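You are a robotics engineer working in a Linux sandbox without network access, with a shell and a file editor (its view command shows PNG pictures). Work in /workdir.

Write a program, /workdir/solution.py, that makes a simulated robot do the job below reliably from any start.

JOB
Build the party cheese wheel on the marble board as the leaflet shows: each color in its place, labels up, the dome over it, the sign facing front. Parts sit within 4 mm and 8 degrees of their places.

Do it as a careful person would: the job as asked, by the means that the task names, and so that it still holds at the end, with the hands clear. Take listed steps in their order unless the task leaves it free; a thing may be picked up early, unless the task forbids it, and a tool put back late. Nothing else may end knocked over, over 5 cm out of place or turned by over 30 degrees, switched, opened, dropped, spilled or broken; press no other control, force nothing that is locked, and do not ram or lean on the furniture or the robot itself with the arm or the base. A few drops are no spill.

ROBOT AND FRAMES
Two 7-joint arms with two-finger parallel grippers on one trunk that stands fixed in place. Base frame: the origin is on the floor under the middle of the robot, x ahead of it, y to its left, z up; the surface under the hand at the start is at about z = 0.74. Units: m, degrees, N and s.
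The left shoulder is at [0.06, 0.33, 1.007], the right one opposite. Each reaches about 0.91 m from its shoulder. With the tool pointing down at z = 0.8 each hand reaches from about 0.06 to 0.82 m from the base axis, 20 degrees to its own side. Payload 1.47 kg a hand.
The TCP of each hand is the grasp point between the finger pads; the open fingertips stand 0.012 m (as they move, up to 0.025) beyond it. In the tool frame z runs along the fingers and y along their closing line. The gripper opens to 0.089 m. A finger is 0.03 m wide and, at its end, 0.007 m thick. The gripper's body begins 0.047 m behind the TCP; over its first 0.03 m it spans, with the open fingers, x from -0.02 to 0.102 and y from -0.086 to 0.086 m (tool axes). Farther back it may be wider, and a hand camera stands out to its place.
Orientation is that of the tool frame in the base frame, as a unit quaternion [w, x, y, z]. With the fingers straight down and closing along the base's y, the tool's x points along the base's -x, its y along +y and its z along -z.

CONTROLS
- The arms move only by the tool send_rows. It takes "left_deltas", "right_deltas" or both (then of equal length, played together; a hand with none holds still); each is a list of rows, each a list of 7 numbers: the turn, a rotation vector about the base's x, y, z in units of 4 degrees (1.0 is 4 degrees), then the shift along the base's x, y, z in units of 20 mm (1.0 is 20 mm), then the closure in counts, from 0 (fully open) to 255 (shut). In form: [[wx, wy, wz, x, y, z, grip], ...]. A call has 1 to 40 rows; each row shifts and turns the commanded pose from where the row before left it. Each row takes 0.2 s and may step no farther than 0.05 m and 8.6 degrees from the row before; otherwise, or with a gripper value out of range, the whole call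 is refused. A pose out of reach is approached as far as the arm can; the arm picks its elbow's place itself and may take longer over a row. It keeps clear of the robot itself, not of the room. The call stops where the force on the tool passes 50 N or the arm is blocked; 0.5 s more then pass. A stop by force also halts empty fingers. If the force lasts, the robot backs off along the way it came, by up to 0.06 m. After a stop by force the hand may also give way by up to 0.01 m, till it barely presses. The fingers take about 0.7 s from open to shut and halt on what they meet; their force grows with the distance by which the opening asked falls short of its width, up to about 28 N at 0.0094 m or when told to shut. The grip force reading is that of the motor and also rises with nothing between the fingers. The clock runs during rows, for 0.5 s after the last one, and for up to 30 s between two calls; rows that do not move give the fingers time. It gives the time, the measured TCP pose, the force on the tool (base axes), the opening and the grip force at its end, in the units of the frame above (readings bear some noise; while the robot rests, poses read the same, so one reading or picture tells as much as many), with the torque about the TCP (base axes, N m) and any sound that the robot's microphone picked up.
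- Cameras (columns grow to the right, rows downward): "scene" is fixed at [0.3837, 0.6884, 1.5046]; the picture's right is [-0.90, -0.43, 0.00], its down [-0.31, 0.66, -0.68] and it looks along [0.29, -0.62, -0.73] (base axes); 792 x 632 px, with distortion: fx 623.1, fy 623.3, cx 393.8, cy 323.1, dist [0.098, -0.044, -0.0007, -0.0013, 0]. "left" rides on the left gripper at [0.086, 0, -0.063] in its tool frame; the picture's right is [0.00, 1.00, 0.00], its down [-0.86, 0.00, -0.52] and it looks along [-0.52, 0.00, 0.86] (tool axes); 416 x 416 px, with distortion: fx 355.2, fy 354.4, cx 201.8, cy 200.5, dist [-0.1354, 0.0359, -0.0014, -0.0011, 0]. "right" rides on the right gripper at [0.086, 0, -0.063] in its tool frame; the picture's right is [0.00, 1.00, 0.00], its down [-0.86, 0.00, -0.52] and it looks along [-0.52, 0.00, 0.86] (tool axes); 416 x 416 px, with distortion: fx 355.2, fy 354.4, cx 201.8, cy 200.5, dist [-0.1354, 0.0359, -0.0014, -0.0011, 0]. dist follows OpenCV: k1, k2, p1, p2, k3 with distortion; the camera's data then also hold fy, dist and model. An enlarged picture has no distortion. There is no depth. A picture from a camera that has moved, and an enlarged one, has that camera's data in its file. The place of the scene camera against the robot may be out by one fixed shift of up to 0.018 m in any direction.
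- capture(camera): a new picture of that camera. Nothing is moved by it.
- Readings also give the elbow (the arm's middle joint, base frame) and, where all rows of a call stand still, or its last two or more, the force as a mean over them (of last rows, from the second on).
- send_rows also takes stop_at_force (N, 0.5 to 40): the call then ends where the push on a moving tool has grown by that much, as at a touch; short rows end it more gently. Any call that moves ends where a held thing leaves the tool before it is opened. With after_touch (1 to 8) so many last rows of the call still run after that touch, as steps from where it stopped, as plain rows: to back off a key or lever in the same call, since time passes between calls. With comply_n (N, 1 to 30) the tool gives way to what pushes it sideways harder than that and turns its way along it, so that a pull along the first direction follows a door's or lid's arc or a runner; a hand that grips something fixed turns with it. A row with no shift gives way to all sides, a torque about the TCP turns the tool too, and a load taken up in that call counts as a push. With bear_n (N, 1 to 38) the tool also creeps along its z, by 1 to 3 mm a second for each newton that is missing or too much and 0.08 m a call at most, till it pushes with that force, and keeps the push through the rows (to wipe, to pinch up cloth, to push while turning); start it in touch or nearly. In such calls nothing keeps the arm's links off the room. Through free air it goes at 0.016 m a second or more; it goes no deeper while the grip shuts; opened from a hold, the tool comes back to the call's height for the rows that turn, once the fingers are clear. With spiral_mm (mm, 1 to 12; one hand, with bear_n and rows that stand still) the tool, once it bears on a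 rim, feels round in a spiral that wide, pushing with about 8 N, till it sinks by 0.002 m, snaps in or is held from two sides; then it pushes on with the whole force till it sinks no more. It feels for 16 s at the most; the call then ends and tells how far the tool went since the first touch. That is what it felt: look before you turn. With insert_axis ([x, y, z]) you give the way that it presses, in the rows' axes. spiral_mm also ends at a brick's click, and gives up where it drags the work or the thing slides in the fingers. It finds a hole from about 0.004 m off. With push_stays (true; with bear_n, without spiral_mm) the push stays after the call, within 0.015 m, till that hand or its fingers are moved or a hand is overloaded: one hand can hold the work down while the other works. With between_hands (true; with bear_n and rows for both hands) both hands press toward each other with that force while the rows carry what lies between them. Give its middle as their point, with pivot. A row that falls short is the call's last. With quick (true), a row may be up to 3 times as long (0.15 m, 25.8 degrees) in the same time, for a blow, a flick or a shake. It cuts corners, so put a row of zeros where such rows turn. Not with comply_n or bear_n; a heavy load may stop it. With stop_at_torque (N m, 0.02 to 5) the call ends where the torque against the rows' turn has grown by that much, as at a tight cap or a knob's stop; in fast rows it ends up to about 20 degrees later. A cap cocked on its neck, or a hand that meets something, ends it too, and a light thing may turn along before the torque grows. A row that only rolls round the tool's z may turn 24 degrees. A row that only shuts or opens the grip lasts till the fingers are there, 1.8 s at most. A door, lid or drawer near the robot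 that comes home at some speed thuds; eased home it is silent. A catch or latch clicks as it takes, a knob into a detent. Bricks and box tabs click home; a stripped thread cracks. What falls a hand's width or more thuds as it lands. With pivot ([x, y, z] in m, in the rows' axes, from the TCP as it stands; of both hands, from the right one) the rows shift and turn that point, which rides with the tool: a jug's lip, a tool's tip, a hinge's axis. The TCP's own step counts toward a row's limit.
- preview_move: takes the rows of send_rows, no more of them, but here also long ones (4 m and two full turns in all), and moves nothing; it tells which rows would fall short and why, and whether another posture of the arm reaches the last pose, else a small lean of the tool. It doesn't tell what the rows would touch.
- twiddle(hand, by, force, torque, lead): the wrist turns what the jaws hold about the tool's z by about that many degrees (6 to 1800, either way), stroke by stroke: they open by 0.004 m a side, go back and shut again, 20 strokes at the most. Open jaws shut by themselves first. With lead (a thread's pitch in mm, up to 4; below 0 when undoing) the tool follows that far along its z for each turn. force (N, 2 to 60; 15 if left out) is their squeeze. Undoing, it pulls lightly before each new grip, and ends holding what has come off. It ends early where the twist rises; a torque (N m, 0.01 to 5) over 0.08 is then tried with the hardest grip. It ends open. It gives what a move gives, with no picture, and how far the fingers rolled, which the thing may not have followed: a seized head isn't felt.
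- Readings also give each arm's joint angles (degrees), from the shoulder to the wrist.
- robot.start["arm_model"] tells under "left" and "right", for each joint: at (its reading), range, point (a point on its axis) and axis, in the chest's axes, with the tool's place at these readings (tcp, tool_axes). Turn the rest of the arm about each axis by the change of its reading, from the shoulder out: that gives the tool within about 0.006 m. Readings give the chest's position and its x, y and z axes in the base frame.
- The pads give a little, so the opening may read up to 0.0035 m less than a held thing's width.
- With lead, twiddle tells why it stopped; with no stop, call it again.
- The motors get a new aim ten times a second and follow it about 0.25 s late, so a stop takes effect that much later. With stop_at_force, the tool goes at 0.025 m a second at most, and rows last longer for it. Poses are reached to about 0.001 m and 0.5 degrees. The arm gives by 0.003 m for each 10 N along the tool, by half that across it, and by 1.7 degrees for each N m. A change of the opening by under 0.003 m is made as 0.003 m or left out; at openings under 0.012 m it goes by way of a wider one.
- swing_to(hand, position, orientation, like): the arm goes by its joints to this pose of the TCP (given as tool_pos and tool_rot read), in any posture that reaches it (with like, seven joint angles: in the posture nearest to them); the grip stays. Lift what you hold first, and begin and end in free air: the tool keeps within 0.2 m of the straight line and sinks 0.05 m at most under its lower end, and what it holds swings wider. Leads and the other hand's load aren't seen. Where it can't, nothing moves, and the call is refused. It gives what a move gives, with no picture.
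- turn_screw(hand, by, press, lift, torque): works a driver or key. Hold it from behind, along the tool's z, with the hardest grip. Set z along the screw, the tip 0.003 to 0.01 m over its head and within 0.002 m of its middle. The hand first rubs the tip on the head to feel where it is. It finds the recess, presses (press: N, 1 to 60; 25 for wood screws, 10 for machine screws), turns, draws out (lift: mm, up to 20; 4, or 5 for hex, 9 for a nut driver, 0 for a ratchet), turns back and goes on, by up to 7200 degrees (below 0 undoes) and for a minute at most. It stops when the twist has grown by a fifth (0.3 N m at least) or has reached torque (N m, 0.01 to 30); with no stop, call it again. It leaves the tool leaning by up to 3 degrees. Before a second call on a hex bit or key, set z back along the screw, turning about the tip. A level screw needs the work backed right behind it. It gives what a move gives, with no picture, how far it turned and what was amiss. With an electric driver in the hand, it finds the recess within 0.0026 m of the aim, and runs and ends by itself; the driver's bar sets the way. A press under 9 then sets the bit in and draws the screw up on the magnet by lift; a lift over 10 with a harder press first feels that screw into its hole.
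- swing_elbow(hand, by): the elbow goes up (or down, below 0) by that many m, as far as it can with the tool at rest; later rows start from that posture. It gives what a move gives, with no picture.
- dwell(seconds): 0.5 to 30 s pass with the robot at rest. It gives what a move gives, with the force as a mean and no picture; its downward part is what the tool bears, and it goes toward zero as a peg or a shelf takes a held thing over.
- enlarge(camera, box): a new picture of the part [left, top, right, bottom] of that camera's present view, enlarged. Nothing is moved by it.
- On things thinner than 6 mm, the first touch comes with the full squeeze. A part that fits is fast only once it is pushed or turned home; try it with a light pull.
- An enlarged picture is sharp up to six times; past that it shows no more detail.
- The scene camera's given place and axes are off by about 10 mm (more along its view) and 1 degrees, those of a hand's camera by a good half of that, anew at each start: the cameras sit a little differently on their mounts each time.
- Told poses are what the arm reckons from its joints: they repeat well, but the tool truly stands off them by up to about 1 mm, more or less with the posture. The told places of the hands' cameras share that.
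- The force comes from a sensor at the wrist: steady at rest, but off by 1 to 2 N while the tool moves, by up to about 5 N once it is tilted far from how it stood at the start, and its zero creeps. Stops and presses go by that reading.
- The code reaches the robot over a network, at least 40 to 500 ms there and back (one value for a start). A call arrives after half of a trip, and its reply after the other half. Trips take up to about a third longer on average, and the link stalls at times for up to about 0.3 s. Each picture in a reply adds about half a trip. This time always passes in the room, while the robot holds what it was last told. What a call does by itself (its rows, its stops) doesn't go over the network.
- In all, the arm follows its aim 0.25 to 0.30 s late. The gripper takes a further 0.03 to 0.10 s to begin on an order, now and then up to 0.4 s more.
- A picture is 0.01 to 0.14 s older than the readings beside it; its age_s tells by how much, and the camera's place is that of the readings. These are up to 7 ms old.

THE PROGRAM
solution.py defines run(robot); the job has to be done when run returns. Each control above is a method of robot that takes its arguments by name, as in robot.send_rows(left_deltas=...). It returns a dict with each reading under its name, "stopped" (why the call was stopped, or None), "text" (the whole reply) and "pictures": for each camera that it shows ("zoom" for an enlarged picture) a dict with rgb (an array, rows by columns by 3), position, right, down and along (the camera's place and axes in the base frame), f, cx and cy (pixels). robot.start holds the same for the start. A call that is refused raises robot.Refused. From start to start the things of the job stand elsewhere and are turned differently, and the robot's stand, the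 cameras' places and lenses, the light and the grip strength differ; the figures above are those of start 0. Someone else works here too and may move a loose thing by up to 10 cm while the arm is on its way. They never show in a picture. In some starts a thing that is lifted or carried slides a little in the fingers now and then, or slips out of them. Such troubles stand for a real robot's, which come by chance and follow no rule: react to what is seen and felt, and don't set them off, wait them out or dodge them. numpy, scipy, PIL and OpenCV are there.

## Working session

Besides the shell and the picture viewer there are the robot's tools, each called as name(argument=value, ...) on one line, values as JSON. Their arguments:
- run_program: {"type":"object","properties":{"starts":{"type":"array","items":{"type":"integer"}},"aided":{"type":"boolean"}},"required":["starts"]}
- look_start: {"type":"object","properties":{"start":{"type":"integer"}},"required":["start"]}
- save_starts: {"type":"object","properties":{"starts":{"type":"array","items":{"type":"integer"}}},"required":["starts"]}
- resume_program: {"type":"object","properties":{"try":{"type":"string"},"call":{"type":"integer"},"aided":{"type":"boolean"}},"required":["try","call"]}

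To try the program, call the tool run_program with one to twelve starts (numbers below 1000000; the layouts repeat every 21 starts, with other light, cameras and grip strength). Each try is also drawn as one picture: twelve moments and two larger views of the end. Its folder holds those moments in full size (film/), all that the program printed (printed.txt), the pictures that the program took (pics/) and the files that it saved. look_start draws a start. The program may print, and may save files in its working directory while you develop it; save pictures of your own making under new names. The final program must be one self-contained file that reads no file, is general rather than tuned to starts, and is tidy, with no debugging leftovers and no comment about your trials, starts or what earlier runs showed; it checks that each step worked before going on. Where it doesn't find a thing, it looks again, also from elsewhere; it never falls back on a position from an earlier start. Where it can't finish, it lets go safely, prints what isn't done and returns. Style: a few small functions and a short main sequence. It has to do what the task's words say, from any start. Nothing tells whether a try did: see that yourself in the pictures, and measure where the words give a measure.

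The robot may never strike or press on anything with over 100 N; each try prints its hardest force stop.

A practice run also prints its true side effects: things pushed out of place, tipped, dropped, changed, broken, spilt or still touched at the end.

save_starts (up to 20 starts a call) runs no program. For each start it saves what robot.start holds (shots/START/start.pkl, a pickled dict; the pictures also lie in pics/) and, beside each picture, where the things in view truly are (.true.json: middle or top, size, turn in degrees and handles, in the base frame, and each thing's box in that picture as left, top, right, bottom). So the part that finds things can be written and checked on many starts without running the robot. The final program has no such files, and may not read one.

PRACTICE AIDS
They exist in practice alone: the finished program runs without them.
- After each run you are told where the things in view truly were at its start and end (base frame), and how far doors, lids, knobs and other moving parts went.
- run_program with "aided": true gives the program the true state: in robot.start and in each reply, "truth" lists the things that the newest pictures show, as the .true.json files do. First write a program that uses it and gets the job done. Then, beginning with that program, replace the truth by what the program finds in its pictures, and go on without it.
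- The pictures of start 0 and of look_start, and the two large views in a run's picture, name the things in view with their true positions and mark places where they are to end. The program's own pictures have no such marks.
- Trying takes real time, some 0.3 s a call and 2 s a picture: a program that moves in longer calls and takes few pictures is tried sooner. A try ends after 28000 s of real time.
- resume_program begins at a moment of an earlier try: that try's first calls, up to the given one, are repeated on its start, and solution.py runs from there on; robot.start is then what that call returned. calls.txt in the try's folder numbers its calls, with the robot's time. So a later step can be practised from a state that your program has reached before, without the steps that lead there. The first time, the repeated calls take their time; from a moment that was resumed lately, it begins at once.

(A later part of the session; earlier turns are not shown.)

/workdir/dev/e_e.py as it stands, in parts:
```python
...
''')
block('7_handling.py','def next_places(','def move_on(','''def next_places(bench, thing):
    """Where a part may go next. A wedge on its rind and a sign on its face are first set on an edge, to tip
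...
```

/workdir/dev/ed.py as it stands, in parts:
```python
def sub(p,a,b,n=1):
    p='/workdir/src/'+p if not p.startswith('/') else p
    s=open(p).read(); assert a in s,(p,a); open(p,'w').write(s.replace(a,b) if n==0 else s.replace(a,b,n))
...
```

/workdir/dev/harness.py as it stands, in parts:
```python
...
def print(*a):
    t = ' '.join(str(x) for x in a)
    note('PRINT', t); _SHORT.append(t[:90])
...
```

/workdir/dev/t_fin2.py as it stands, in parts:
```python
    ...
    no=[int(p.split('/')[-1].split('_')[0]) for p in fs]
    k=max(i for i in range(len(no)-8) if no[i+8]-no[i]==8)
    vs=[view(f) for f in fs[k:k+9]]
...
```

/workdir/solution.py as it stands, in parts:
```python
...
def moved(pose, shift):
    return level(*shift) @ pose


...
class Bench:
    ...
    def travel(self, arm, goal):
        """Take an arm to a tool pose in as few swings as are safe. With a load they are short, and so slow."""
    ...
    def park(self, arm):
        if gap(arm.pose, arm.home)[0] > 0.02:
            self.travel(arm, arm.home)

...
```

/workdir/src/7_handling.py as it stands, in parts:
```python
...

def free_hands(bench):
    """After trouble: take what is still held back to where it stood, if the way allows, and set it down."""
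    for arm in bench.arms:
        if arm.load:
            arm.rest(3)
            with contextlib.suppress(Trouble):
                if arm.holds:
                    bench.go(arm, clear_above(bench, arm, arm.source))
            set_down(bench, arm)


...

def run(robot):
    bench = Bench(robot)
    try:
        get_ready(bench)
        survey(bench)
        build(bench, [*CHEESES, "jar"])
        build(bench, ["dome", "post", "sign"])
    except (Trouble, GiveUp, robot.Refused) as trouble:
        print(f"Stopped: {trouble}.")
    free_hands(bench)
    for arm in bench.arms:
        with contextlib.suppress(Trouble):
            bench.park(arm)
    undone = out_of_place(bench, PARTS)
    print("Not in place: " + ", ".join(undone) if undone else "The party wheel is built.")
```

```bash
cd /workdir/dev; sed -i 's/if no\[i+8\]-no\[i\]==8)/if no[i+8]-no[i]<=10 and no[i]>250)/' t_fin2.py; python3 t_fin2.py '026*'
cat > t_leaf.py <<'EOF'
import glob,cv2,numpy as np
ims=[]
for r in ['025_start1008','025_start1013','026_start1021','026_start1027']:
    fs=sorted(glob.glob('/workdir/runs/'+r+'/pics/*_zoom.png'),key=lambda p:int(p.split('/')[-1].split('_')[0]))
    im=cv2.imread(fs[11]); print(im.shape); ims.append(cv2.resize(im,(760,760),interpolation=cv2.INTER_CUBIC))
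cv2.imwrite('m2.png',np.vstack([np.hstack(ims[:2]),np.hstack(ims[2:])]))
EOF
python3 t_leaf.py
```

```text
026_start1020 0.68 swiss 0.9/0.4 pepper 0.4/0.6 cheddar 0.3/0.7 sage 1.4/0.4 brie 1.9/0.2 edam 0.5/0.9 smoked 0.2/0.3 wine 0.8/0.3
026_start1021 0.75 swiss 0.6/0.1 pepper 0.6/0.2 cheddar 0.3/0.6 sage 0.2/0.9 brie 0.1/0.4 edam 0.2/0.4 smoked 0.4/0.6 wine 0.4/0.1
026_start1022 0.76 swiss 0.2/0.3 pepper 0.3/0.3 cheddar 0.3/0.3 sage 0.3/0.8 brie 0.3/0.2 edam 0.5/0.2 smoked 0.5/0.3 wine 0.3/1.1
026_start1023 0.72 swiss 1.4/0.3 pepper 0.2/0.2 cheddar 0.4/0.2 sage 0.3/0.3 brie 0.5/0.5 edam 0.4/0.4 smoked 1.0/0.3 wine 1.1/0.6
026_start1024 0.69 swiss 1.2/0.6 pepper 0.6/0.3 cheddar 1.4/0.5 sage 0.4/0.5 brie 1.4/0.4 edam 0.5/0.2 smoked 0.8/0.1 wine 0.6/1.7
026_start1025 0.77 swiss 0.5/0.4 pepper 0.6/0.3 cheddar 0.4/0.6 sage 0.2/0.5 brie 0.3/0.5 edam 0.5/0.5 smoked 0.3/0.2 wine 1.1/0.6
026_start1026 0.70 swiss 0.6/0.3 pepper 1.2/0.6 cheddar 0.4/0.3 sage 0.7/0.6 brie 0.3/0.3 edam 0.5/0.9 smoked 0.7/0.2 wine 1.9/0.4
026_start1027 0.71 swiss 0.4/0.1 pepper 0.2/0.3 cheddar 0.4/0.3 sage 0.6/0.4 brie 0.5/0.2 edam 0.9/0.4 smoked 0.8/0.3 wine 1.4/0.5
026_start1028 0.77 swiss 0.2/0.1 pepper 0.7/0.0 cheddar 0.1/0.2 sage 0.5/0.2 brie 0.2/0.1 edam 0.2/0.3 smoked 0.2/0.1 wine 1.0/0.6
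026_start1029 0.74 swiss 1.0/0.2 pepper 0.6/0.5 cheddar 0.7/0.6 sage 0.4/0.5 brie 0.5/0.2 edam 0.5/0.5 smoked 0.3/0.2 wine 1.0/0.5
026_start1031 0.79 swiss 0.6/0.3 pepper 0.6/0.4 cheddar 0.3/0.3 sage 0.3/0.5 brie 0.2/0.3 edam 0.3/0.4 smoked 0.4/0.2 wine 0.7/0.3
026_start1032 0.79 swiss 0.6/0.6 pepper 0.1/0.1 cheddar 0.5/0.2 sage 0.2/0.2 brie 0.2/0.2 edam 0.3/0.3 smoked 0.3/0.3 wine 1.1/0.6
(416, 416, 3)
(416, 416, 3)
(416, 416, 3)
(416, 416, 3)
```

View /workdir/dev/m2.png

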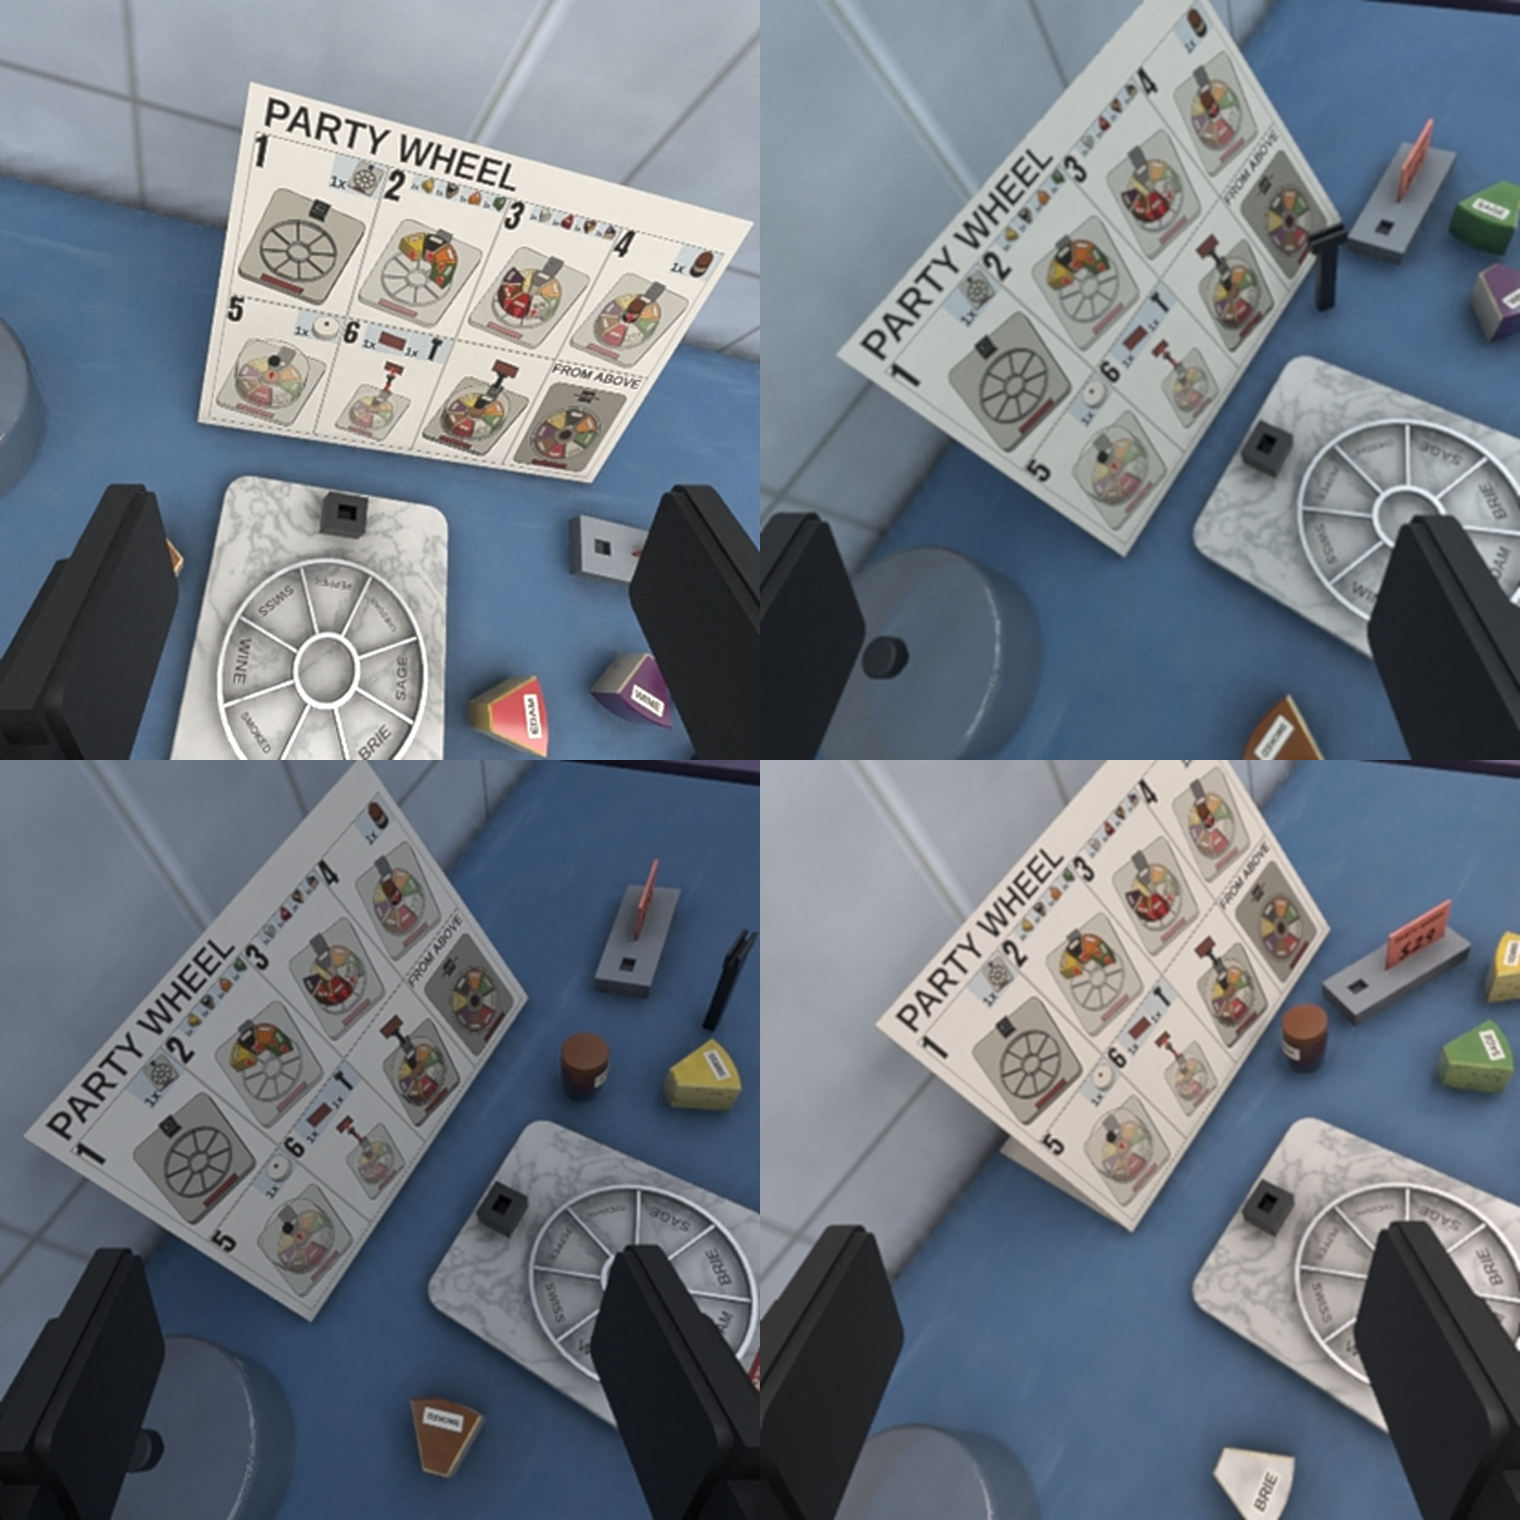

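```bash
cd /workdir/dev; python3 - <<'EOF'
from ed import *
sub('7_handling.py','''    free_hands(bench)
    for arm in bench.arms:
        with contextlib.suppress(Trouble):
            bench.park(arm)
    undone''','''    step_back(bench)
    undone''')
sub('7_handling.py','''def run(robot):''','''def step_back(bench):
    """Set down what is still held, and draw both hands back from the work."""
    free_hands(bench)
    for arm in bench.arms:
        with contextlib.suppress(Trouble):
            bench.travel(arm, moved(arm.home, (-0.15, 0, 0)))


def run(robot):''')
EOF
./build.sh final; cd ..; tail -28 solution.py; python3 -m pyflakes solution.py 2>&1 | head; python3 - <<'EOF'
import ast,re,collections
s=open('/workdir/solution.py').read(); t=ast.parse(s)
names=[n.name for n in ast.walk(t) if isinstance(n,(ast.FunctionDef,ast.ClassDef))]
for n in t.body:
    if isinstance(n,ast.Assign):
        names+=[x.id for tg in n.targets for x in ast.walk(tg) if isinstance(x,ast.Name)]
print('unused:',[n for n in set(names) if len(re.findall(r'\b'+n+r'\b',s))<2])
print('longest functions:',sorted(((n.end_lineno-n.lineno+1,n.name) for n in ast.walk(t) if isinstance(n,ast.FunctionDef)),reverse=True)[:5])
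print('longest line',max(map(len,s.splitlines())))
EOF
grep -nE "open\(|pickle|truth|note\(|TODO|debug|imwrite" solution.py; cp solution.py dev/final_027.py
```

```text
        try:
            advance(bench, name)
            if not out_of_place(bench, names):
                review(bench, names)
        except Trouble as trouble:
            print(f"{name}: {trouble}")


def step_back(bench):
    """Set down what is still held, and draw both hands back from the work."""
    free_hands(bench)
    for arm in bench.arms:
        with contextlib.suppress(Trouble):
            bench.travel(arm, moved(arm.home, (-0.15, 0, 0)))


def run(robot):
    bench = Bench(robot)
    try:
        get_ready(bench)
        survey(bench)
        build(bench, [*CHEESES, "jar"])
        build(bench, ["dome", "post", "sign"])
    except (Trouble, GiveUp, robot.Refused) as trouble:
        print(f"Stopped: {trouble}.")
    step_back(bench)
    undone = out_of_place(bench, PARTS)
    print("Not in place: " + ", ".join(undone) if undone else "The party wheel is built.")
python3.13: No module named pyflakes
unused: ['run']
longest functions: [(28, 'fit'), (25, 'grips_for'), (25, 'calibrate'), (24, 'put'), (20, 'scan')]
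longest line 148
```

run_program(starts=[20034,20035,20036,20037,20038,20039,20040,20041,20042,20043,20044,20045])

```text
start 20034: the program ran to its end; ended at 735 s after 532 calls; force stops 0; side effects: none; picture: runs/027_start20034/film.png
truly, at the start (base frame, m): edam cheese piece middle [0.631, -0.155, 0.762], turned 6.0 degrees; brie cheese piece middle [0.638, 0.314, 0.762], turned 101.0 degrees; sage cheese piece middle [0.467, -0.08, 0.762], turned 45.0 degrees; cheddar cheese piece middle [0.552, 0.412, 0.762], turned -73.0 degrees; pepper cheese piece middle [0.491, 0.215, 0.762], turned 127.0 degrees; swiss cheese piece middle [0.515, -0.24, 0.762], turned -141.0 degrees; wine cheese piece middle [0.663, -0.282, 0.762], turned -113.0 degrees; smoked cheese piece middle [0.715, 0.16, 0.762], turned 162.0 degrees; fig jam jar middle [0.597, -0.366, 0.772], turned -75.0 degrees; cheese dome middle [0.8, 0.36, 0.794], turned -89.0 degrees; sign post middle [0.657, -0.347, 0.798], turned -152.0 degrees; wheel price sign middle [0.781, -0.335, 0.779], turned -94.0 degrees; marble board middle [0.668, 0.005, 0.763], turned -90.0 degrees
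truly, at the end (base frame, m): edam cheese piece middle [0.596, 0.005, 0.782], turned -90.0 degrees; brie cheese piece middle [0.612, -0.033, 0.782], turned -45.0 degrees; sage cheese piece middle [0.651, -0.049, 0.782], turned 0.0 degrees; cheddar cheese piece middle [0.688, -0.033, 0.782], turned 45.0 degrees; pepper cheese piece middle [0.704, 0.006, 0.782], turned 90.0 degrees; swiss cheese piece middle [0.689, 0.044, 0.782], turned 135.0 degrees; wine cheese piece middle [0.651, 0.06, 0.782], turned 180.0 degrees; smoked cheese piece middle [0.613, 0.043, 0.782], turned -135.0 degrees; fig jam jar middle [0.651, 0.006, 0.792], turned -92.0 degrees; cheese dome middle [0.651, 0.005, 0.814], turned -74.0 degrees; sign post middle [0.772, 0.005, 0.822], turned -90.0 degrees; wheel price sign middle [0.773, 0.006, 0.897], turned -89.0 degrees
The party wheel is built.

start 20035: the program ran to its end; ended at 758 s after 495 calls; force stops 0; side effects: none; picture: runs/027_start20035/film.png
truly, at the start (base frame, m): edam cheese piece middle [0.38, -0.15, 0.762], turned -114.0 degrees; brie cheese piece middle [0.75, 0.17, 0.762], turned -76.0 degrees; sage cheese piece middle [0.579, -0.21, 0.762], turned 9.0 degrees; cheddar cheese piece middle [0.395, 0.142, 0.762], turned -127.0 degrees; pepper cheese piece middle [0.551, 0.217, 0.762], turned 63.0 degrees; swiss cheese piece middle [0.577, -0.309, 0.762], turned 48.0 degrees; wine cheese piece middle [0.483, -0.017, 0.762], turned 146.0 degrees; smoked cheese piece middle [0.64, 0.281, 0.762], turned 124.0 degrees; fig jam jar middle [0.744, -0.4, 0.772], turned -19.0 degrees; cheese dome middle [0.819, 0.358, 0.794], turned 13.0 degrees; sign post middle [0.747, -0.309, 0.798],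 turned -71.0 degrees; wheel price sign middle [0.837, -0.332, 0.779], turned -114.0 degrees; marble board middle [0.668, 0.005, 0.763], turned -90.0 degrees
truly, at the end (base frame, m): edam cheese piece middle [0.597, 0.005, 0.782], turned -90.0 degrees; brie cheese piece middle [0.612, -0.033, 0.782], turned -45.0 degrees; sage cheese piece middle [0.651, -0.049, 0.782], turned 0.0 degrees; cheddar cheese piece middle [0.688, -0.033, 0.782], turned 45.0 degrees; pepper cheese piece middle [0.705, 0.005, 0.782], turned 89.0 degrees; swiss cheese piece middle [0.689, 0.043, 0.782], turned 135.0 degrees; wine cheese piece middle [0.65, 0.058, 0.782], turned -180.0 degrees; smoked cheese piece middle [0.612, 0.043, 0.782], turned -135.0 degrees; fig jam jar middle [0.65, 0.006, 0.792], turned -88.0 degrees; cheese dome middle [0.652, 0.004, 0.814], turned 12.0 degrees; sign post middle [0.772, 0.005, 0.822], turned -89.0 degrees; wheel price sign middle [0.771, 0.005, 0.897], turned -89.0 degrees
The party wheel is built.

start 20036: the program ran to its end; ended at 648 s after 486 calls; force stops 0; side effects: none; picture: runs/027_start20036/film.png
truly, at the start (base frame, m): edam cheese piece middle [0.533, -0.288, 0.762], turned 150.0 degrees; brie cheese piece middle [0.495, 0.113, 0.762], turned -30.0 degrees; sage cheese piece middle [0.675, -0.22, 0.762], turned 63.0 degrees; cheddar cheese piece middle [0.401, -0.118, 0.762], turned -163.0 degrees; pepper cheese piece middle [0.374, 0.092, 0.762], turned 100.0 degrees; swiss cheese piece middle [0.413, -0.336, 0.762], turned 16.0 degrees; wine cheese piece middle [0.375, -0.21, 0.762], turned -89.0 degrees; smoked cheese piece middle [0.748, 0.129, 0.762], turned -122.0 degrees; fig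 jam jar middle [0.783, -0.203, 0.772], turned 110.0 degrees; cheese dome middle [0.745, 0.367, 0.794], turned -89.0 degrees; sign post middle [0.595, -0.364, 0.798], turned -74.0 degrees; wheel price sign middle [0.694, -0.429, 0.779], turned -76.0 degrees; marble board middle [0.618, -0.045, 0.763], turned -90.0 degrees
truly, at the end (base frame, m): edam cheese piece middle [0.546, -0.045, 0.782], turned -90.0 degrees; brie cheese piece middle [0.562, -0.083, 0.782], turned -45.0 degrees; sage cheese piece middle [0.601, -0.099, 0.782], turned 0.0 degrees; cheddar cheese piece middle [0.639, -0.083, 0.782], turned 45.0 degrees; pepper cheese piece middle [0.654, -0.044, 0.782], turned 90.0 degrees; swiss cheese piece middle [0.638, -0.006, 0.782], turned 135.0 degrees; wine cheese piece middle [0.6, 0.01, 0.782], turned -180.0 degrees; smoked cheese piece middle [0.563, -0.007, 0.782], turned -135.0 degrees; fig jam jar middle [0.599, -0.045, 0.792], turned -90.0 degrees; cheese dome middle [0.601, -0.045, 0.814], turned -89.0 degrees; sign post middle [0.722, -0.045, 0.822], turned -90.0 degrees; wheel price sign middle [0.72, -0.045, 0.897], turned -90.0 degrees
The party wheel is built.

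start 20037: the program ran to its end; ended at 776 s after 520 calls; force stops 0; side effects: none; picture: runs/027_start20037/film.png
truly, at the start (base frame, m): edam cheese piece middle [0.539, -0.366, 0.762], turned -154.0 degrees; brie cheese piece middle [0.418, 0.195, 0.762], turned -113.0 degrees; sage cheese piece middle [0.747, -0.166, 0.762], turned -56.0 degrees; cheddar cheese piece middle [0.529, 0.411, 0.762], turned -50.0 degrees; pepper cheese piece middle [0.423, -0.11, 0.762], turned 61.0 degrees; swiss cheese piece middle [0.548, -0.159, 0.762], turned -166.0 degrees; wine cheese piece middle [0.647, -0.304, 0.762], turned -52.0 degrees; smoked cheese piece middle [0.525, 0.304, 0.762], turned 160.0 degrees; fig jam jar middle [0.801, -0.427, 0.772], turned -147.0 degrees; cheese dome middle [0.7, 0.337, 0.794], turned -91.0 degrees; sign post middle [0.646, -0.467, 0.798], turned 35.0 degrees; wheel price sign middle [0.731, -0.334, 0.779], turned -90.0 degrees; marble board middle [0.618, 0.005, 0.763], turned -90.0 degrees; sign block middle [0.73, -0.31, 0.751], turned -90.0 degrees
truly, at the end (base frame, m): edam cheese piece middle [0.546, 0.006, 0.782], turned -90.0 degrees; brie cheese piece middle [0.562, -0.033, 0.782], turned -45.0 degrees; sage cheese piece middle [0.6, -0.049, 0.782], turned 0.0 degrees; cheddar cheese piece middle [0.639, -0.033, 0.782], turned 45.0 degrees; pepper cheese piece middle [0.655, 0.006, 0.782], turned 90.0 degrees; swiss cheese piece middle [0.639, 0.043, 0.782], turned 135.0 degrees; wine cheese piece middle [0.6, 0.058, 0.782], turned 180.0 degrees; smoked cheese piece middle [0.563, 0.043, 0.782], turned -135.0 degrees; fig jam jar middle [0.601, 0.005, 0.792], turned -87.0 degrees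; cheese dome middle [0.601, 0.006, 0.814], turned -90.0 degrees; sign post middle [0.722, 0.005, 0.822], turned 90.0 degrees; wheel price sign middle [0.722, 0.006, 0.897], turned -90.0 degrees
The party wheel is built.

start 20038: the program ran to its end; ended at 713 s after 527 calls; force stops 0; side effects: none; picture: runs/027_start20038/film.png
truly, at the start (base frame, m): edam cheese piece middle [0.448, -0.101, 0.762], turned -135.0 degrees; brie cheese piece middle [0.533, 0.31, 0.762], turned 116.0 degrees; sage cheese piece middle [0.602, -0.412, 0.762], turned -175.0 degrees; cheddar cheese piece middle [0.434, 0.048, 0.762], turned -114.0 degrees; pepper cheese piece middle [0.552, 0.182, 0.762], turned -34.0 degrees; swiss cheese piece middle [0.639, -0.249, 0.762], turned 74.0 degrees; wine cheese piece middle [0.456, -0.274, 0.762], turned -143.0 degrees; smoked cheese piece middle [0.732, 0.178, 0.762], turned -165.0 degrees; fig jam jar middle [0.634, -0.149, 0.772], turned 28.0 degrees; cheese dome middle [0.731, 0.384, 0.794], turned -61.0 degrees; sign post middle [0.822, -0.406, 0.798], turned 62.0 degrees; wheel price sign middle [0.782, -0.286, 0.779], turned -97.0 degrees; marble board middle [0.668, 0.005, 0.763], turned -90.0 degrees
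truly, at the end (base frame, m): edam cheese piece middle [0.597, 0.005, 0.782], turned -90.0 degrees; brie cheese piece middle [0.612, -0.033, 0.782], turned -45.0 degrees; sage cheese piece middle [0.65, -0.049, 0.782], turned 0.0 degrees; cheddar cheese piece middle [0.689, -0.033, 0.782], turned 44.0 degrees; pepper cheese piece middle [0.704, 0.006, 0.782], turned 90.0 degrees; swiss cheese piece middle [0.689, 0.044, 0.782], turned 135.0 degrees; wine cheese piece middle [0.65, 0.058, 0.782], turned 180.0 degrees; smoked cheese piece middle [0.612, 0.043, 0.782], turned -135.0 degrees; fig jam jar middle [0.651, 0.006, 0.792], turned -92.0 degrees; cheese dome middle [0.65, 0.005, 0.814], turned -167.0 degrees; sign post middle [0.772, 0.006, 0.822], turned 90.0 degrees; wheel price sign middle [0.773, 0.006, 0.897], turned -90.0 degrees
cheddar: the arm was stopped on its way
The party wheel is built.

start 20039: the program ran to its end; ended at 752 s after 512 calls; force stops 0; side effects: none; picture: runs/027_start20039/film.png
truly, at the start (base frame, m): edam cheese piece middle [0.535, -0.57, 0.762], turned 41.0 degrees; brie cheese piece middle [0.401, 0.012, 0.762], turned 124.0 degrees; sage cheese piece middle [0.645, -0.46, 0.762], turned 169.0 degrees; cheddar cheese piece middle [0.392, -0.108, 0.762], turned -157.0 degrees; pepper cheese piece middle [0.51, 0.047, 0.762], turned -51.0 degrees; swiss cheese piece middle [0.523, -0.472, 0.762], turned 113.0 degrees; wine cheese piece middle [0.605, -0.371, 0.762], turned -119.0 degrees; smoked cheese piece middle [0.607, 0.046, 0.762], turned 81.0 degrees; fig jam jar middle [0.334, -0.205, 0.772], turned 111.0 degrees; cheese dome middle [0.884, 0.158, 0.794], turned 3.0 degrees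; sign post middle [0.749, -0.317, 0.798], turned -131.0 degrees; wheel price sign middle [0.731, -0.484, 0.779], turned -90.0 degrees; marble board middle [0.618, -0.145, 0.763], turned -90.0 degrees; sign block middle [0.73, -0.46, 0.751], turned -90.0 degrees
truly, at the end (base frame, m): edam cheese piece middle [0.547, -0.145, 0.782], turned -90.0 degrees; brie cheese piece middle [0.562, -0.183, 0.782], turned -45.0 degrees; sage cheese piece middle [0.601, -0.199, 0.782], turned 0.0 degrees; cheddar cheese piece middle [0.639, -0.183, 0.782], turned 45.0 degrees; pepper cheese piece middle [0.655, -0.144, 0.782], turned 90.0 degrees; swiss cheese piece middle [0.639, -0.107, 0.782], turned 135.0 degrees; wine cheese piece middle [0.6, -0.091, 0.782], turned 180.0 degrees; smoked cheese piece middle [0.562, -0.107, 0.782], turned -135.0 degrees; fig jam jar middle [0.6, -0.145, 0.792], turned -89.0 degrees; cheese dome middle [0.601, -0.146, 0.814], turned -58.0 degrees; sign post middle [0.722, -0.145, 0.822], turned -89.0 degrees; wheel price sign middle [0.724, -0.145, 0.897], turned -89.0 degrees
The party wheel is built.

start 20040: the program ran to its end; ended at 1080 s after 601 calls; force stops 0; side effects: none; picture: runs/027_start20040/film.png
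truly, at the start (base frame, m): edam cheese piece middle [0.431, -0.213, 0.762], turned 5.0 degrees; brie cheese piece middle [0.597, 0.08, 0.762], turned -45.0 degrees; sage cheese piece middle [0.621, -0.277, 0.762], turned 115.0 degrees; cheddar cheese piece middle [0.611, 0.236, 0.762], turned -76.0 degrees; pepper cheese piece middle [0.438, 0.065, 0.762], turned 162.0 degrees; swiss cheese piece middle [0.496, -0.487, 0.762], turned 112.0 degrees; wine cheese piece middle [0.348, -0.321, 0.762], turned 155.0 degrees; smoked cheese piece middle [0.513, 0.308, 0.762], turned 30.0 degrees; fig jam jar middle [0.764, -0.496, 0.772], turned 40.0 degrees; cheese dome middle [0.778, 0.201, 0.794], turned -22.0 degrees; sign post middle [0.727, -0.249, 0.798], turned -84.0 degrees; wheel price sign middle [0.674, -0.485, 0.779], turned -73.0 degrees; marble board middle [0.618, -0.095, 0.763], turned -90.0 degrees
truly, at the end (base frame, m): edam cheese piece middle [0.546, -0.096, 0.782], turned -90.0 degrees; brie cheese piece middle [0.562, -0.133, 0.782], turned -45.0 degrees; sage cheese piece middle [0.6, -0.148, 0.782], turned 0.0 degrees; cheddar cheese piece middle [0.639, -0.133, 0.782], turned 45.0 degrees; pepper cheese piece middle [0.655, -0.095, 0.782], turned 90.0 degrees; swiss cheese piece middle [0.639, -0.056, 0.782], turned 136.0 degrees; wine cheese piece middle [0.6, -0.041, 0.782], turned 180.0 degrees; smoked cheese piece middle [0.562, -0.057, 0.782], turned -135.0 degrees; fig jam jar middle [0.601, -0.095, 0.792], turned -88.0 degrees; cheese dome middle [0.601, -0.095, 0.814], turned -95.0 degrees; sign post middle [0.722, -0.095, 0.822], turned -90.0 degrees; wheel price sign middle [0.724, -0.095, 0.897], turned -90.0 degrees
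swiss: the hand was stopped as it rose
The party wheel is built.

start 20041: the program ran to its end; ended at 716 s after 524 calls; force stops 0; side effects: none; picture: runs/027_start20041/film.png
truly, at the start (base frame, m): edam cheese piece middle [0.355, -0.058, 0.762], turned -19.0 degrees; brie cheese piece middle [0.591, 0.188, 0.762], turned -15.0 degrees; sage cheese piece middle [0.548, -0.172, 0.762], turned 167.0 degrees; cheddar cheese piece middle [0.422, 0.275, 0.762], turned -175.0 degrees; pepper cheese piece middle [0.427, 0.143, 0.762], turned -142.0 degrees; swiss cheese piece middle [0.379, -0.222, 0.762], turned -157.0 degrees; wine cheese piece middle [0.742, -0.144, 0.762], turned 175.0 degrees; smoked cheese piece middle [0.435, 0.372, 0.762], turned -66.0 degrees; fig jam jar middle [0.68, 0.173, 0.772], turned -127.0 degrees; cheese dome middle [0.753, 0.411, 0.794], turned 123.0 degrees; sign post middle [0.592, -0.236, 0.798], turned -71.0 degrees; wheel price sign middle [0.764, -0.359, 0.779], turned -78.0 degrees; marble board middle [0.618, 0.005, 0.763], turned -90.0 degrees
truly, at the end (base frame, m): edam cheese piece middle [0.546, 0.005, 0.782], turned -90.0 degrees; brie cheese piece middle [0.562, -0.033, 0.782], turned -45.0 degrees; sage cheese piece middle [0.601, -0.049, 0.782], turned 0.0 degrees; cheddar cheese piece middle [0.639, -0.034, 0.782], turned 45.0 degrees; pepper cheese piece middle [0.654, 0.005, 0.782], turned 90.0 degrees; swiss cheese piece middle [0.639, 0.043, 0.782], turned 135.0 degrees; wine cheese piece middle [0.6, 0.059, 0.782], turned 180.0 degrees; smoked cheese piece middle [0.562, 0.043, 0.782], turned -135.0 degrees; fig jam jar middle [0.6, 0.005, 0.792], turned -93.0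 degrees; cheese dome middle [0.601, 0.005, 0.814], turned 124.0 degrees; sign post middle [0.722, 0.005, 0.822], turned -90.0 degrees; wheel price sign middle [0.721, 0.005, 0.897], turned -90.0 degrees
Not in place: cheddar

start 20042: the program ran to its end; ended at 633 s after 493 calls; force stops 0; side effects: none; picture: runs/027_start20042/film.png
truly, at the start (base frame, m): edam cheese piece middle [0.819, -0.39, 0.762], turned 47.0 degrees; brie cheese piece middle [0.409, 0.047, 0.762], turned 101.0 degrees; sage cheese piece middle [0.41, -0.347, 0.762], turned -71.0 degrees; cheddar cheese piece middle [0.489, 0.313, 0.762], turned 158.0 degrees; pepper cheese piece middle [0.729, 0.168, 0.762], turned 74.0 degrees; swiss cheese piece middle [0.543, -0.2, 0.762], turned -164.0 degrees; wine cheese piece middle [0.442, -0.164, 0.762], turned 69.0 degrees; smoked cheese piece middle [0.539, 0.172, 0.762], turned 7.0 degrees; fig jam jar middle [0.505, -0.276, 0.772], turned -162.0 degrees; cheese dome middle [0.668, 0.417, 0.794], turned 154.0 degrees; sign post middle [0.624, -0.348, 0.798], turned 50.0 degrees; wheel price sign middle [0.655, -0.259, 0.779], turned -94.0 degrees; marble board middle [0.618, 0.005, 0.763], turned -90.0 degrees
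truly, at the end (base frame, m): edam cheese piece middle [0.546, 0.005, 0.782], turned -90.0 degrees; brie cheese piece middle [0.562, -0.033, 0.782], turned -45.0 degrees; sage cheese piece middle [0.6, -0.049, 0.782], turned 0.0 degrees; cheddar cheese piece middle [0.638, -0.033, 0.782], turned 45.0 degrees; pepper cheese piece middle [0.654, 0.004, 0.782], turned 90.0 degrees; swiss cheese piece middle [0.639, 0.043, 0.782], turned 135.0 degrees; wine cheese piece middle [0.6, 0.059, 0.782], turned 179.0 degrees; smoked cheese piece middle [0.562, 0.043, 0.782], turned -135.0 degrees; fig jam jar middle [0.601, 0.005, 0.792], turned -90.0 degrees; cheese dome middle [0.6, 0.005, 0.814], turned 153.0 degrees; sign post middle [0.722, 0.005, 0.822], turned 90.0 degrees; wheel price sign middle [0.721, 0.006, 0.897], turned -90.0 degrees
The party wheel is built.

start 20043: the program ran to its end; ended at 855 s after 550 calls; force stops 0; side effects: none; picture: runs/027_start20043/film.png
truly, at the start (base frame, m): edam cheese piece middle [0.405, -0.048, 0.762], turned -63.0 degrees; brie cheese piece middle [0.695, 0.206, 0.762], turned -179.0 degrees; sage cheese piece middle [0.555, -0.102, 0.762], turned -95.0 degrees; cheddar cheese piece middle [0.561, 0.259, 0.762], turned 92.0 degrees; pepper cheese piece middle [0.494, 0.428, 0.762], turned 159.0 degrees; swiss cheese piece middle [0.433, -0.305, 0.762], turned 114.0 degrees; wine cheese piece middle [0.61, -0.303, 0.762], turned -116.0 degrees; smoked cheese piece middle [0.618, 0.359, 0.762], turned 22.0 degrees; fig jam jar middle [0.765, -0.168, 0.772], turned -41.0 degrees; cheese dome middle [0.811, 0.376, 0.794], turned -101.0 degrees; sign post middle [0.657, -0.086, 0.798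], turned -36.0 degrees; wheel price sign middle [0.719, -0.321, 0.779], turned -93.0 degrees; marble board middle [0.618, 0.055, 0.763], turned -90.0 degrees
truly, at the end (base frame, m): edam cheese piece middle [0.546, 0.055, 0.782], turned -90.0 degrees; brie cheese piece middle [0.562, 0.017, 0.782], turned -45.0 degrees; sage cheese piece middle [0.601, 0.001, 0.782], turned 0.0 degrees; cheddar cheese piece middle [0.638, 0.017, 0.782], turned 45.0 degrees; pepper cheese piece middle [0.655, 0.054, 0.782], turned 90.0 degrees; swiss cheese piece middle [0.639, 0.094, 0.782], turned 135.0 degrees; wine cheese piece middle [0.6, 0.109, 0.782], turned -180.0 degrees; smoked cheese piece middle [0.562, 0.093, 0.782], turned -135.0 degrees; fig jam jar middle [0.6, 0.056, 0.792], turned -91.0 degrees; cheese dome middle [0.601, 0.055, 0.814], turned -146.0 degrees; sign post middle [0.722, 0.056, 0.822], turned -90.0 degrees; wheel price sign middle [0.72, 0.056, 0.897], turned -90.0 degrees
smoked: it is no longer where it was
The party wheel is built.

start 20044: the program ran to its end; ended at 743 s after 526 calls; force stops 0; side effects: none; picture: runs/027_start20044/film.png
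truly, at the start (base frame, m): edam cheese piece middle [0.698, -0.203, 0.762], turned -86.0 degrees; brie cheese piece middle [0.737, 0.114, 0.762], turned 96.0 degrees; sage cheese piece middle [0.438, -0.358, 0.762], turned 61.0 degrees; cheddar cheese piece middle [0.536, 0.369, 0.762], turned 6.0 degrees; pepper cheese piece middle [0.421, 0.129, 0.762], turned -101.0 degrees; swiss cheese piece middle [0.546, -0.327, 0.762], turned -158.0 degrees; wine cheese piece middle [0.591, -0.208, 0.762], turned 83.0 degrees; smoked cheese piece middle [0.56, 0.285, 0.762], turned -44.0 degrees; fig jam jar middle [0.431, -0.212, 0.772], turned -18.0 degrees; cheese dome middle [0.802, 0.322, 0.794], turned 43.0 degrees; sign post middle [0.786, -0.399, 0.798], turned 127.0 degrees; wheel price sign middle [0.71, -0.426, 0.779], turned -87.0 degrees; marble board middle [0.618, -0.045, 0.763], turned -90.0 degrees
truly, at the end (base frame, m): edam cheese piece middle [0.547, -0.045, 0.782], turned -90.0 degrees; brie cheese piece middle [0.562, -0.083, 0.782], turned -45.0 degrees; sage cheese piece middle [0.6, -0.098, 0.782], turned 0.0 degrees; cheddar cheese piece middle [0.638, -0.083, 0.782], turned 45.0 degrees; pepper cheese piece middle [0.655, -0.045, 0.782], turned 90.0 degrees; swiss cheese piece middle [0.639, -0.007, 0.782], turned 135.0 degrees; wine cheese piece middle [0.599, 0.009, 0.782], turned -180.0 degrees; smoked cheese piece middle [0.562, -0.008, 0.782], turned -135.0 degrees; fig jam jar middle [0.601, -0.045, 0.792], turned -90.0 degrees; cheese dome middle [0.6, -0.045, 0.814], turned 58.0 degrees; sign post middle [0.722, -0.045, 0.822], turned 90.0 degrees; wheel price sign middle [0.721, -0.044, 0.897], turned -90.0 degrees
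The party wheel is built.

start 20045: the program ran to its end; ended at 759 s after 533 calls; force stops 0; side effects: none; picture: runs/027_start20045/film.png
truly, at the start (base frame, m): edam cheese piece middle [0.542, -0.502, 0.762], turned -83.0 degrees; brie cheese piece middle [0.649, 0.166, 0.762], turned -6.0 degrees; sage cheese piece middle [0.375, -0.165, 0.762], turned -90.0 degrees; cheddar cheese piece middle [0.488, 0.173, 0.762], turned 11.0 degrees; pepper cheese piece middle [0.386, 0.018, 0.762], turned 101.0 degrees; swiss cheese piece middle [0.541, -0.4, 0.762], turned -167.0 degrees; wine cheese piece middle [0.693, -0.325, 0.762], turned -35.0 degrees; smoked cheese piece middle [0.543, 0.071, 0.762], turned 96.0 degrees; fig jam jar middle [0.545, -0.283, 0.772], turned 153.0 degrees; cheese dome middle [0.758, 0.328, 0.794], turned -112.0 degrees; sign post middle [0.779, 0.073, 0.798], turned -108.0 degrees; wheel price sign middle [0.747, -0.474, 0.779], turned -93.0 degrees; sign block middle [0.747, -0.45, 0.751], turned -93.0 degrees; marble board middle [0.618, -0.095, 0.763], turned -90.0 degrees; party wheel leaflet middle [0.923, -0.115, 0.873], turned -91.0 degrees
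truly, at the end (base frame, m): brie cheese piece middle [0.562, -0.133, 0.782], turned -45.0 degrees; sage cheese piece middle [0.601, -0.149, 0.782], turned 0.0 degrees; cheddar cheese piece middle [0.639, -0.133, 0.782], turned 45.0 degrees; pepper cheese piece middle [0.654, -0.095, 0.782], turned 90.0 degrees; swiss cheese piece middle [0.639, -0.057, 0.782], turned 136.0 degrees; wine cheese piece middle [0.6, -0.041, 0.782], turned -180.0 degrees; smoked cheese piece middle [0.563, -0.057, 0.782], turned -135.0 degrees; fig jam jar middle [0.6, -0.095, 0.792], turned -90.0 degrees; cheese dome middle [0.601, -0.096, 0.814], turned -172.0 degrees; sign post middle [0.722, -0.095, 0.822], turned -90.0 degrees; wheel price sign middle [0.721, -0.095, 0.897], turned -90.0 degrees
The party wheel is built.
```

```bash
cd /workdir; for r in 20038 20040; do echo == $r; python3 - <<EOF
import re
L=[l.split() for l in open('/workdir/runs/027_start$r/calls.txt')]
t=[float(l[1]) for l in L]
for i in range(1,len(L)):
    if t[i]-t[i-1]>7 or len(L[i])>4: print(' '.join(L[i]), round(t[i]-t[i-1],1))
EOF
done; ls runs/027_start20038/pics | grep png | sort -n | sed -n 40,75p | tr '\n' ' '
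```

```text
== 20038
== 20040
411 745.2 s send_rows 7.7
148_zoom.png 152_zoom.png 158_zoom.png 165_zoom.png 175_zoom.png 185_zoom.png 189_zoom.png 195_zoom.png 204_zoom.png 205_zoom.png 209_zoom.png 212_zoom.png 216_zoom.png 220_zoom.png 225_zoom.png 228_zoom.png 233_zoom.png 239_zoom.png 249_zoom.png 259_zoom.png 262_zoom.png 266_zoom.png 273_zoom.png 285_zoom.png 293_zoom.png 297_zoom.png 303_zoom.png 308_zoom.png 317_zoom.png 323_zoom.png 326_zoom.png 331_zoom.png 335_zoom.png 344_zoom.png 351_zoom.png 354_zoom.png 
```

View /workdir/runs/027_start20040/film.png

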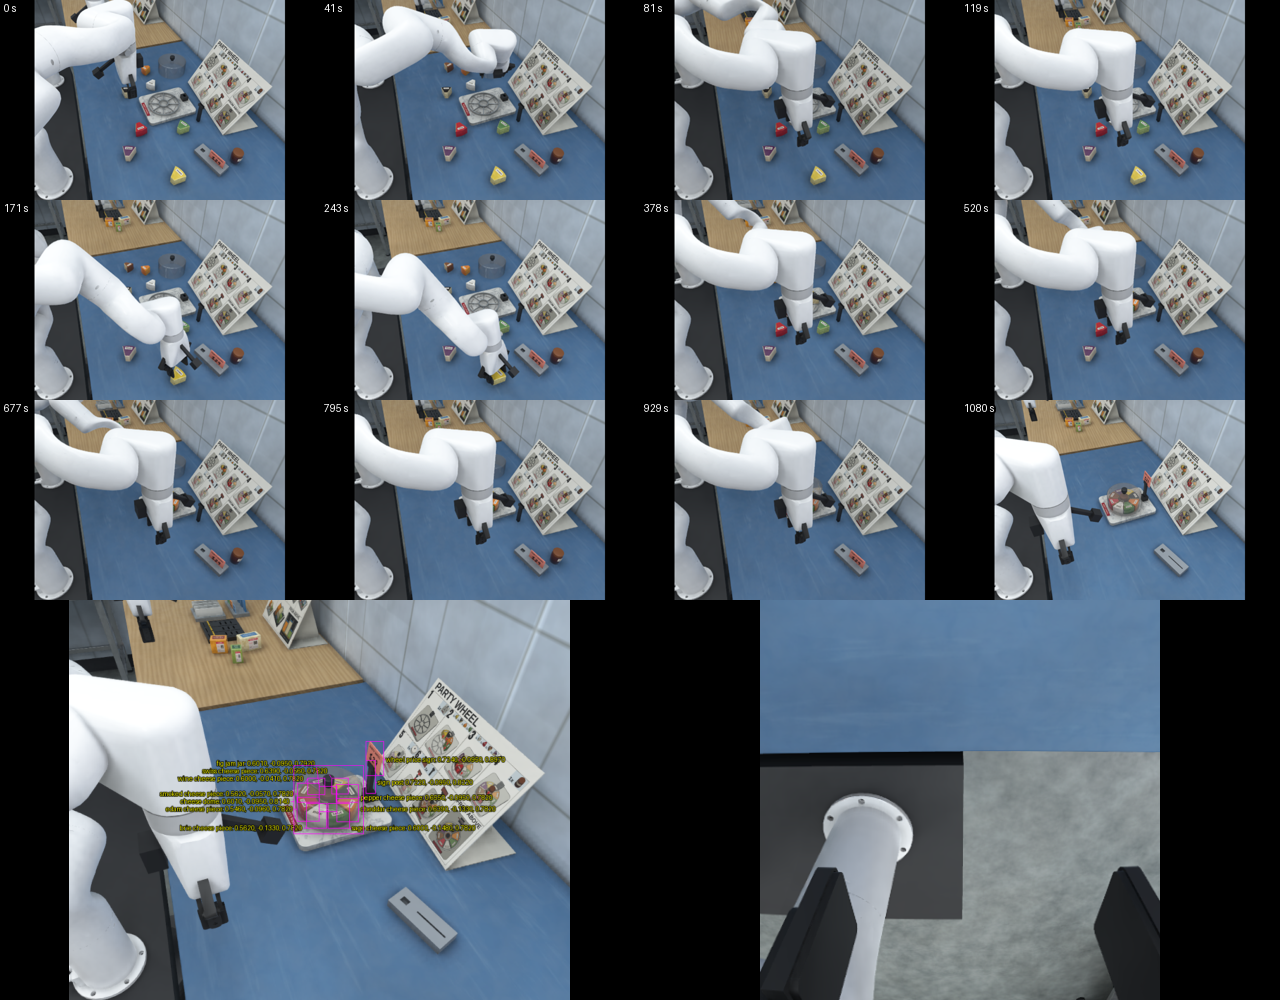

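```bash
cd /workdir/dev; cat > t_pics.py <<'EOF'
import sys,glob,cv2,numpy as np
ims=[]
for a in sys.argv[1:]:
    r,rng=a.split(':'); lo,hi=map(int,rng.split('-'))
    for f in sorted(glob.glob('/workdir/runs/'+r+'/pics/*_zoom.png')):
        n=int(f.split('/')[-1].split('_')[0])
        if lo<=n<=hi:
            im=cv2.resize(cv2.imread(f),(260,260),interpolation=cv2.INTER_AREA); cv2.putText(im,r[-5:]+' '+str(n),(4,16),0,.5,(0,255,255),1); ims.append(im)
ims+=[0*ims[0]]*(-len(ims)%6)
cv2.imwrite('m1.png',np.vstack([np.hstack(ims[k:k+6]) for k in range(0,len(ims),6)]))
EOF
python3 t_pics.py 027_start20038:185-262 027_start20041:185-235
```

```text
(no output)
```

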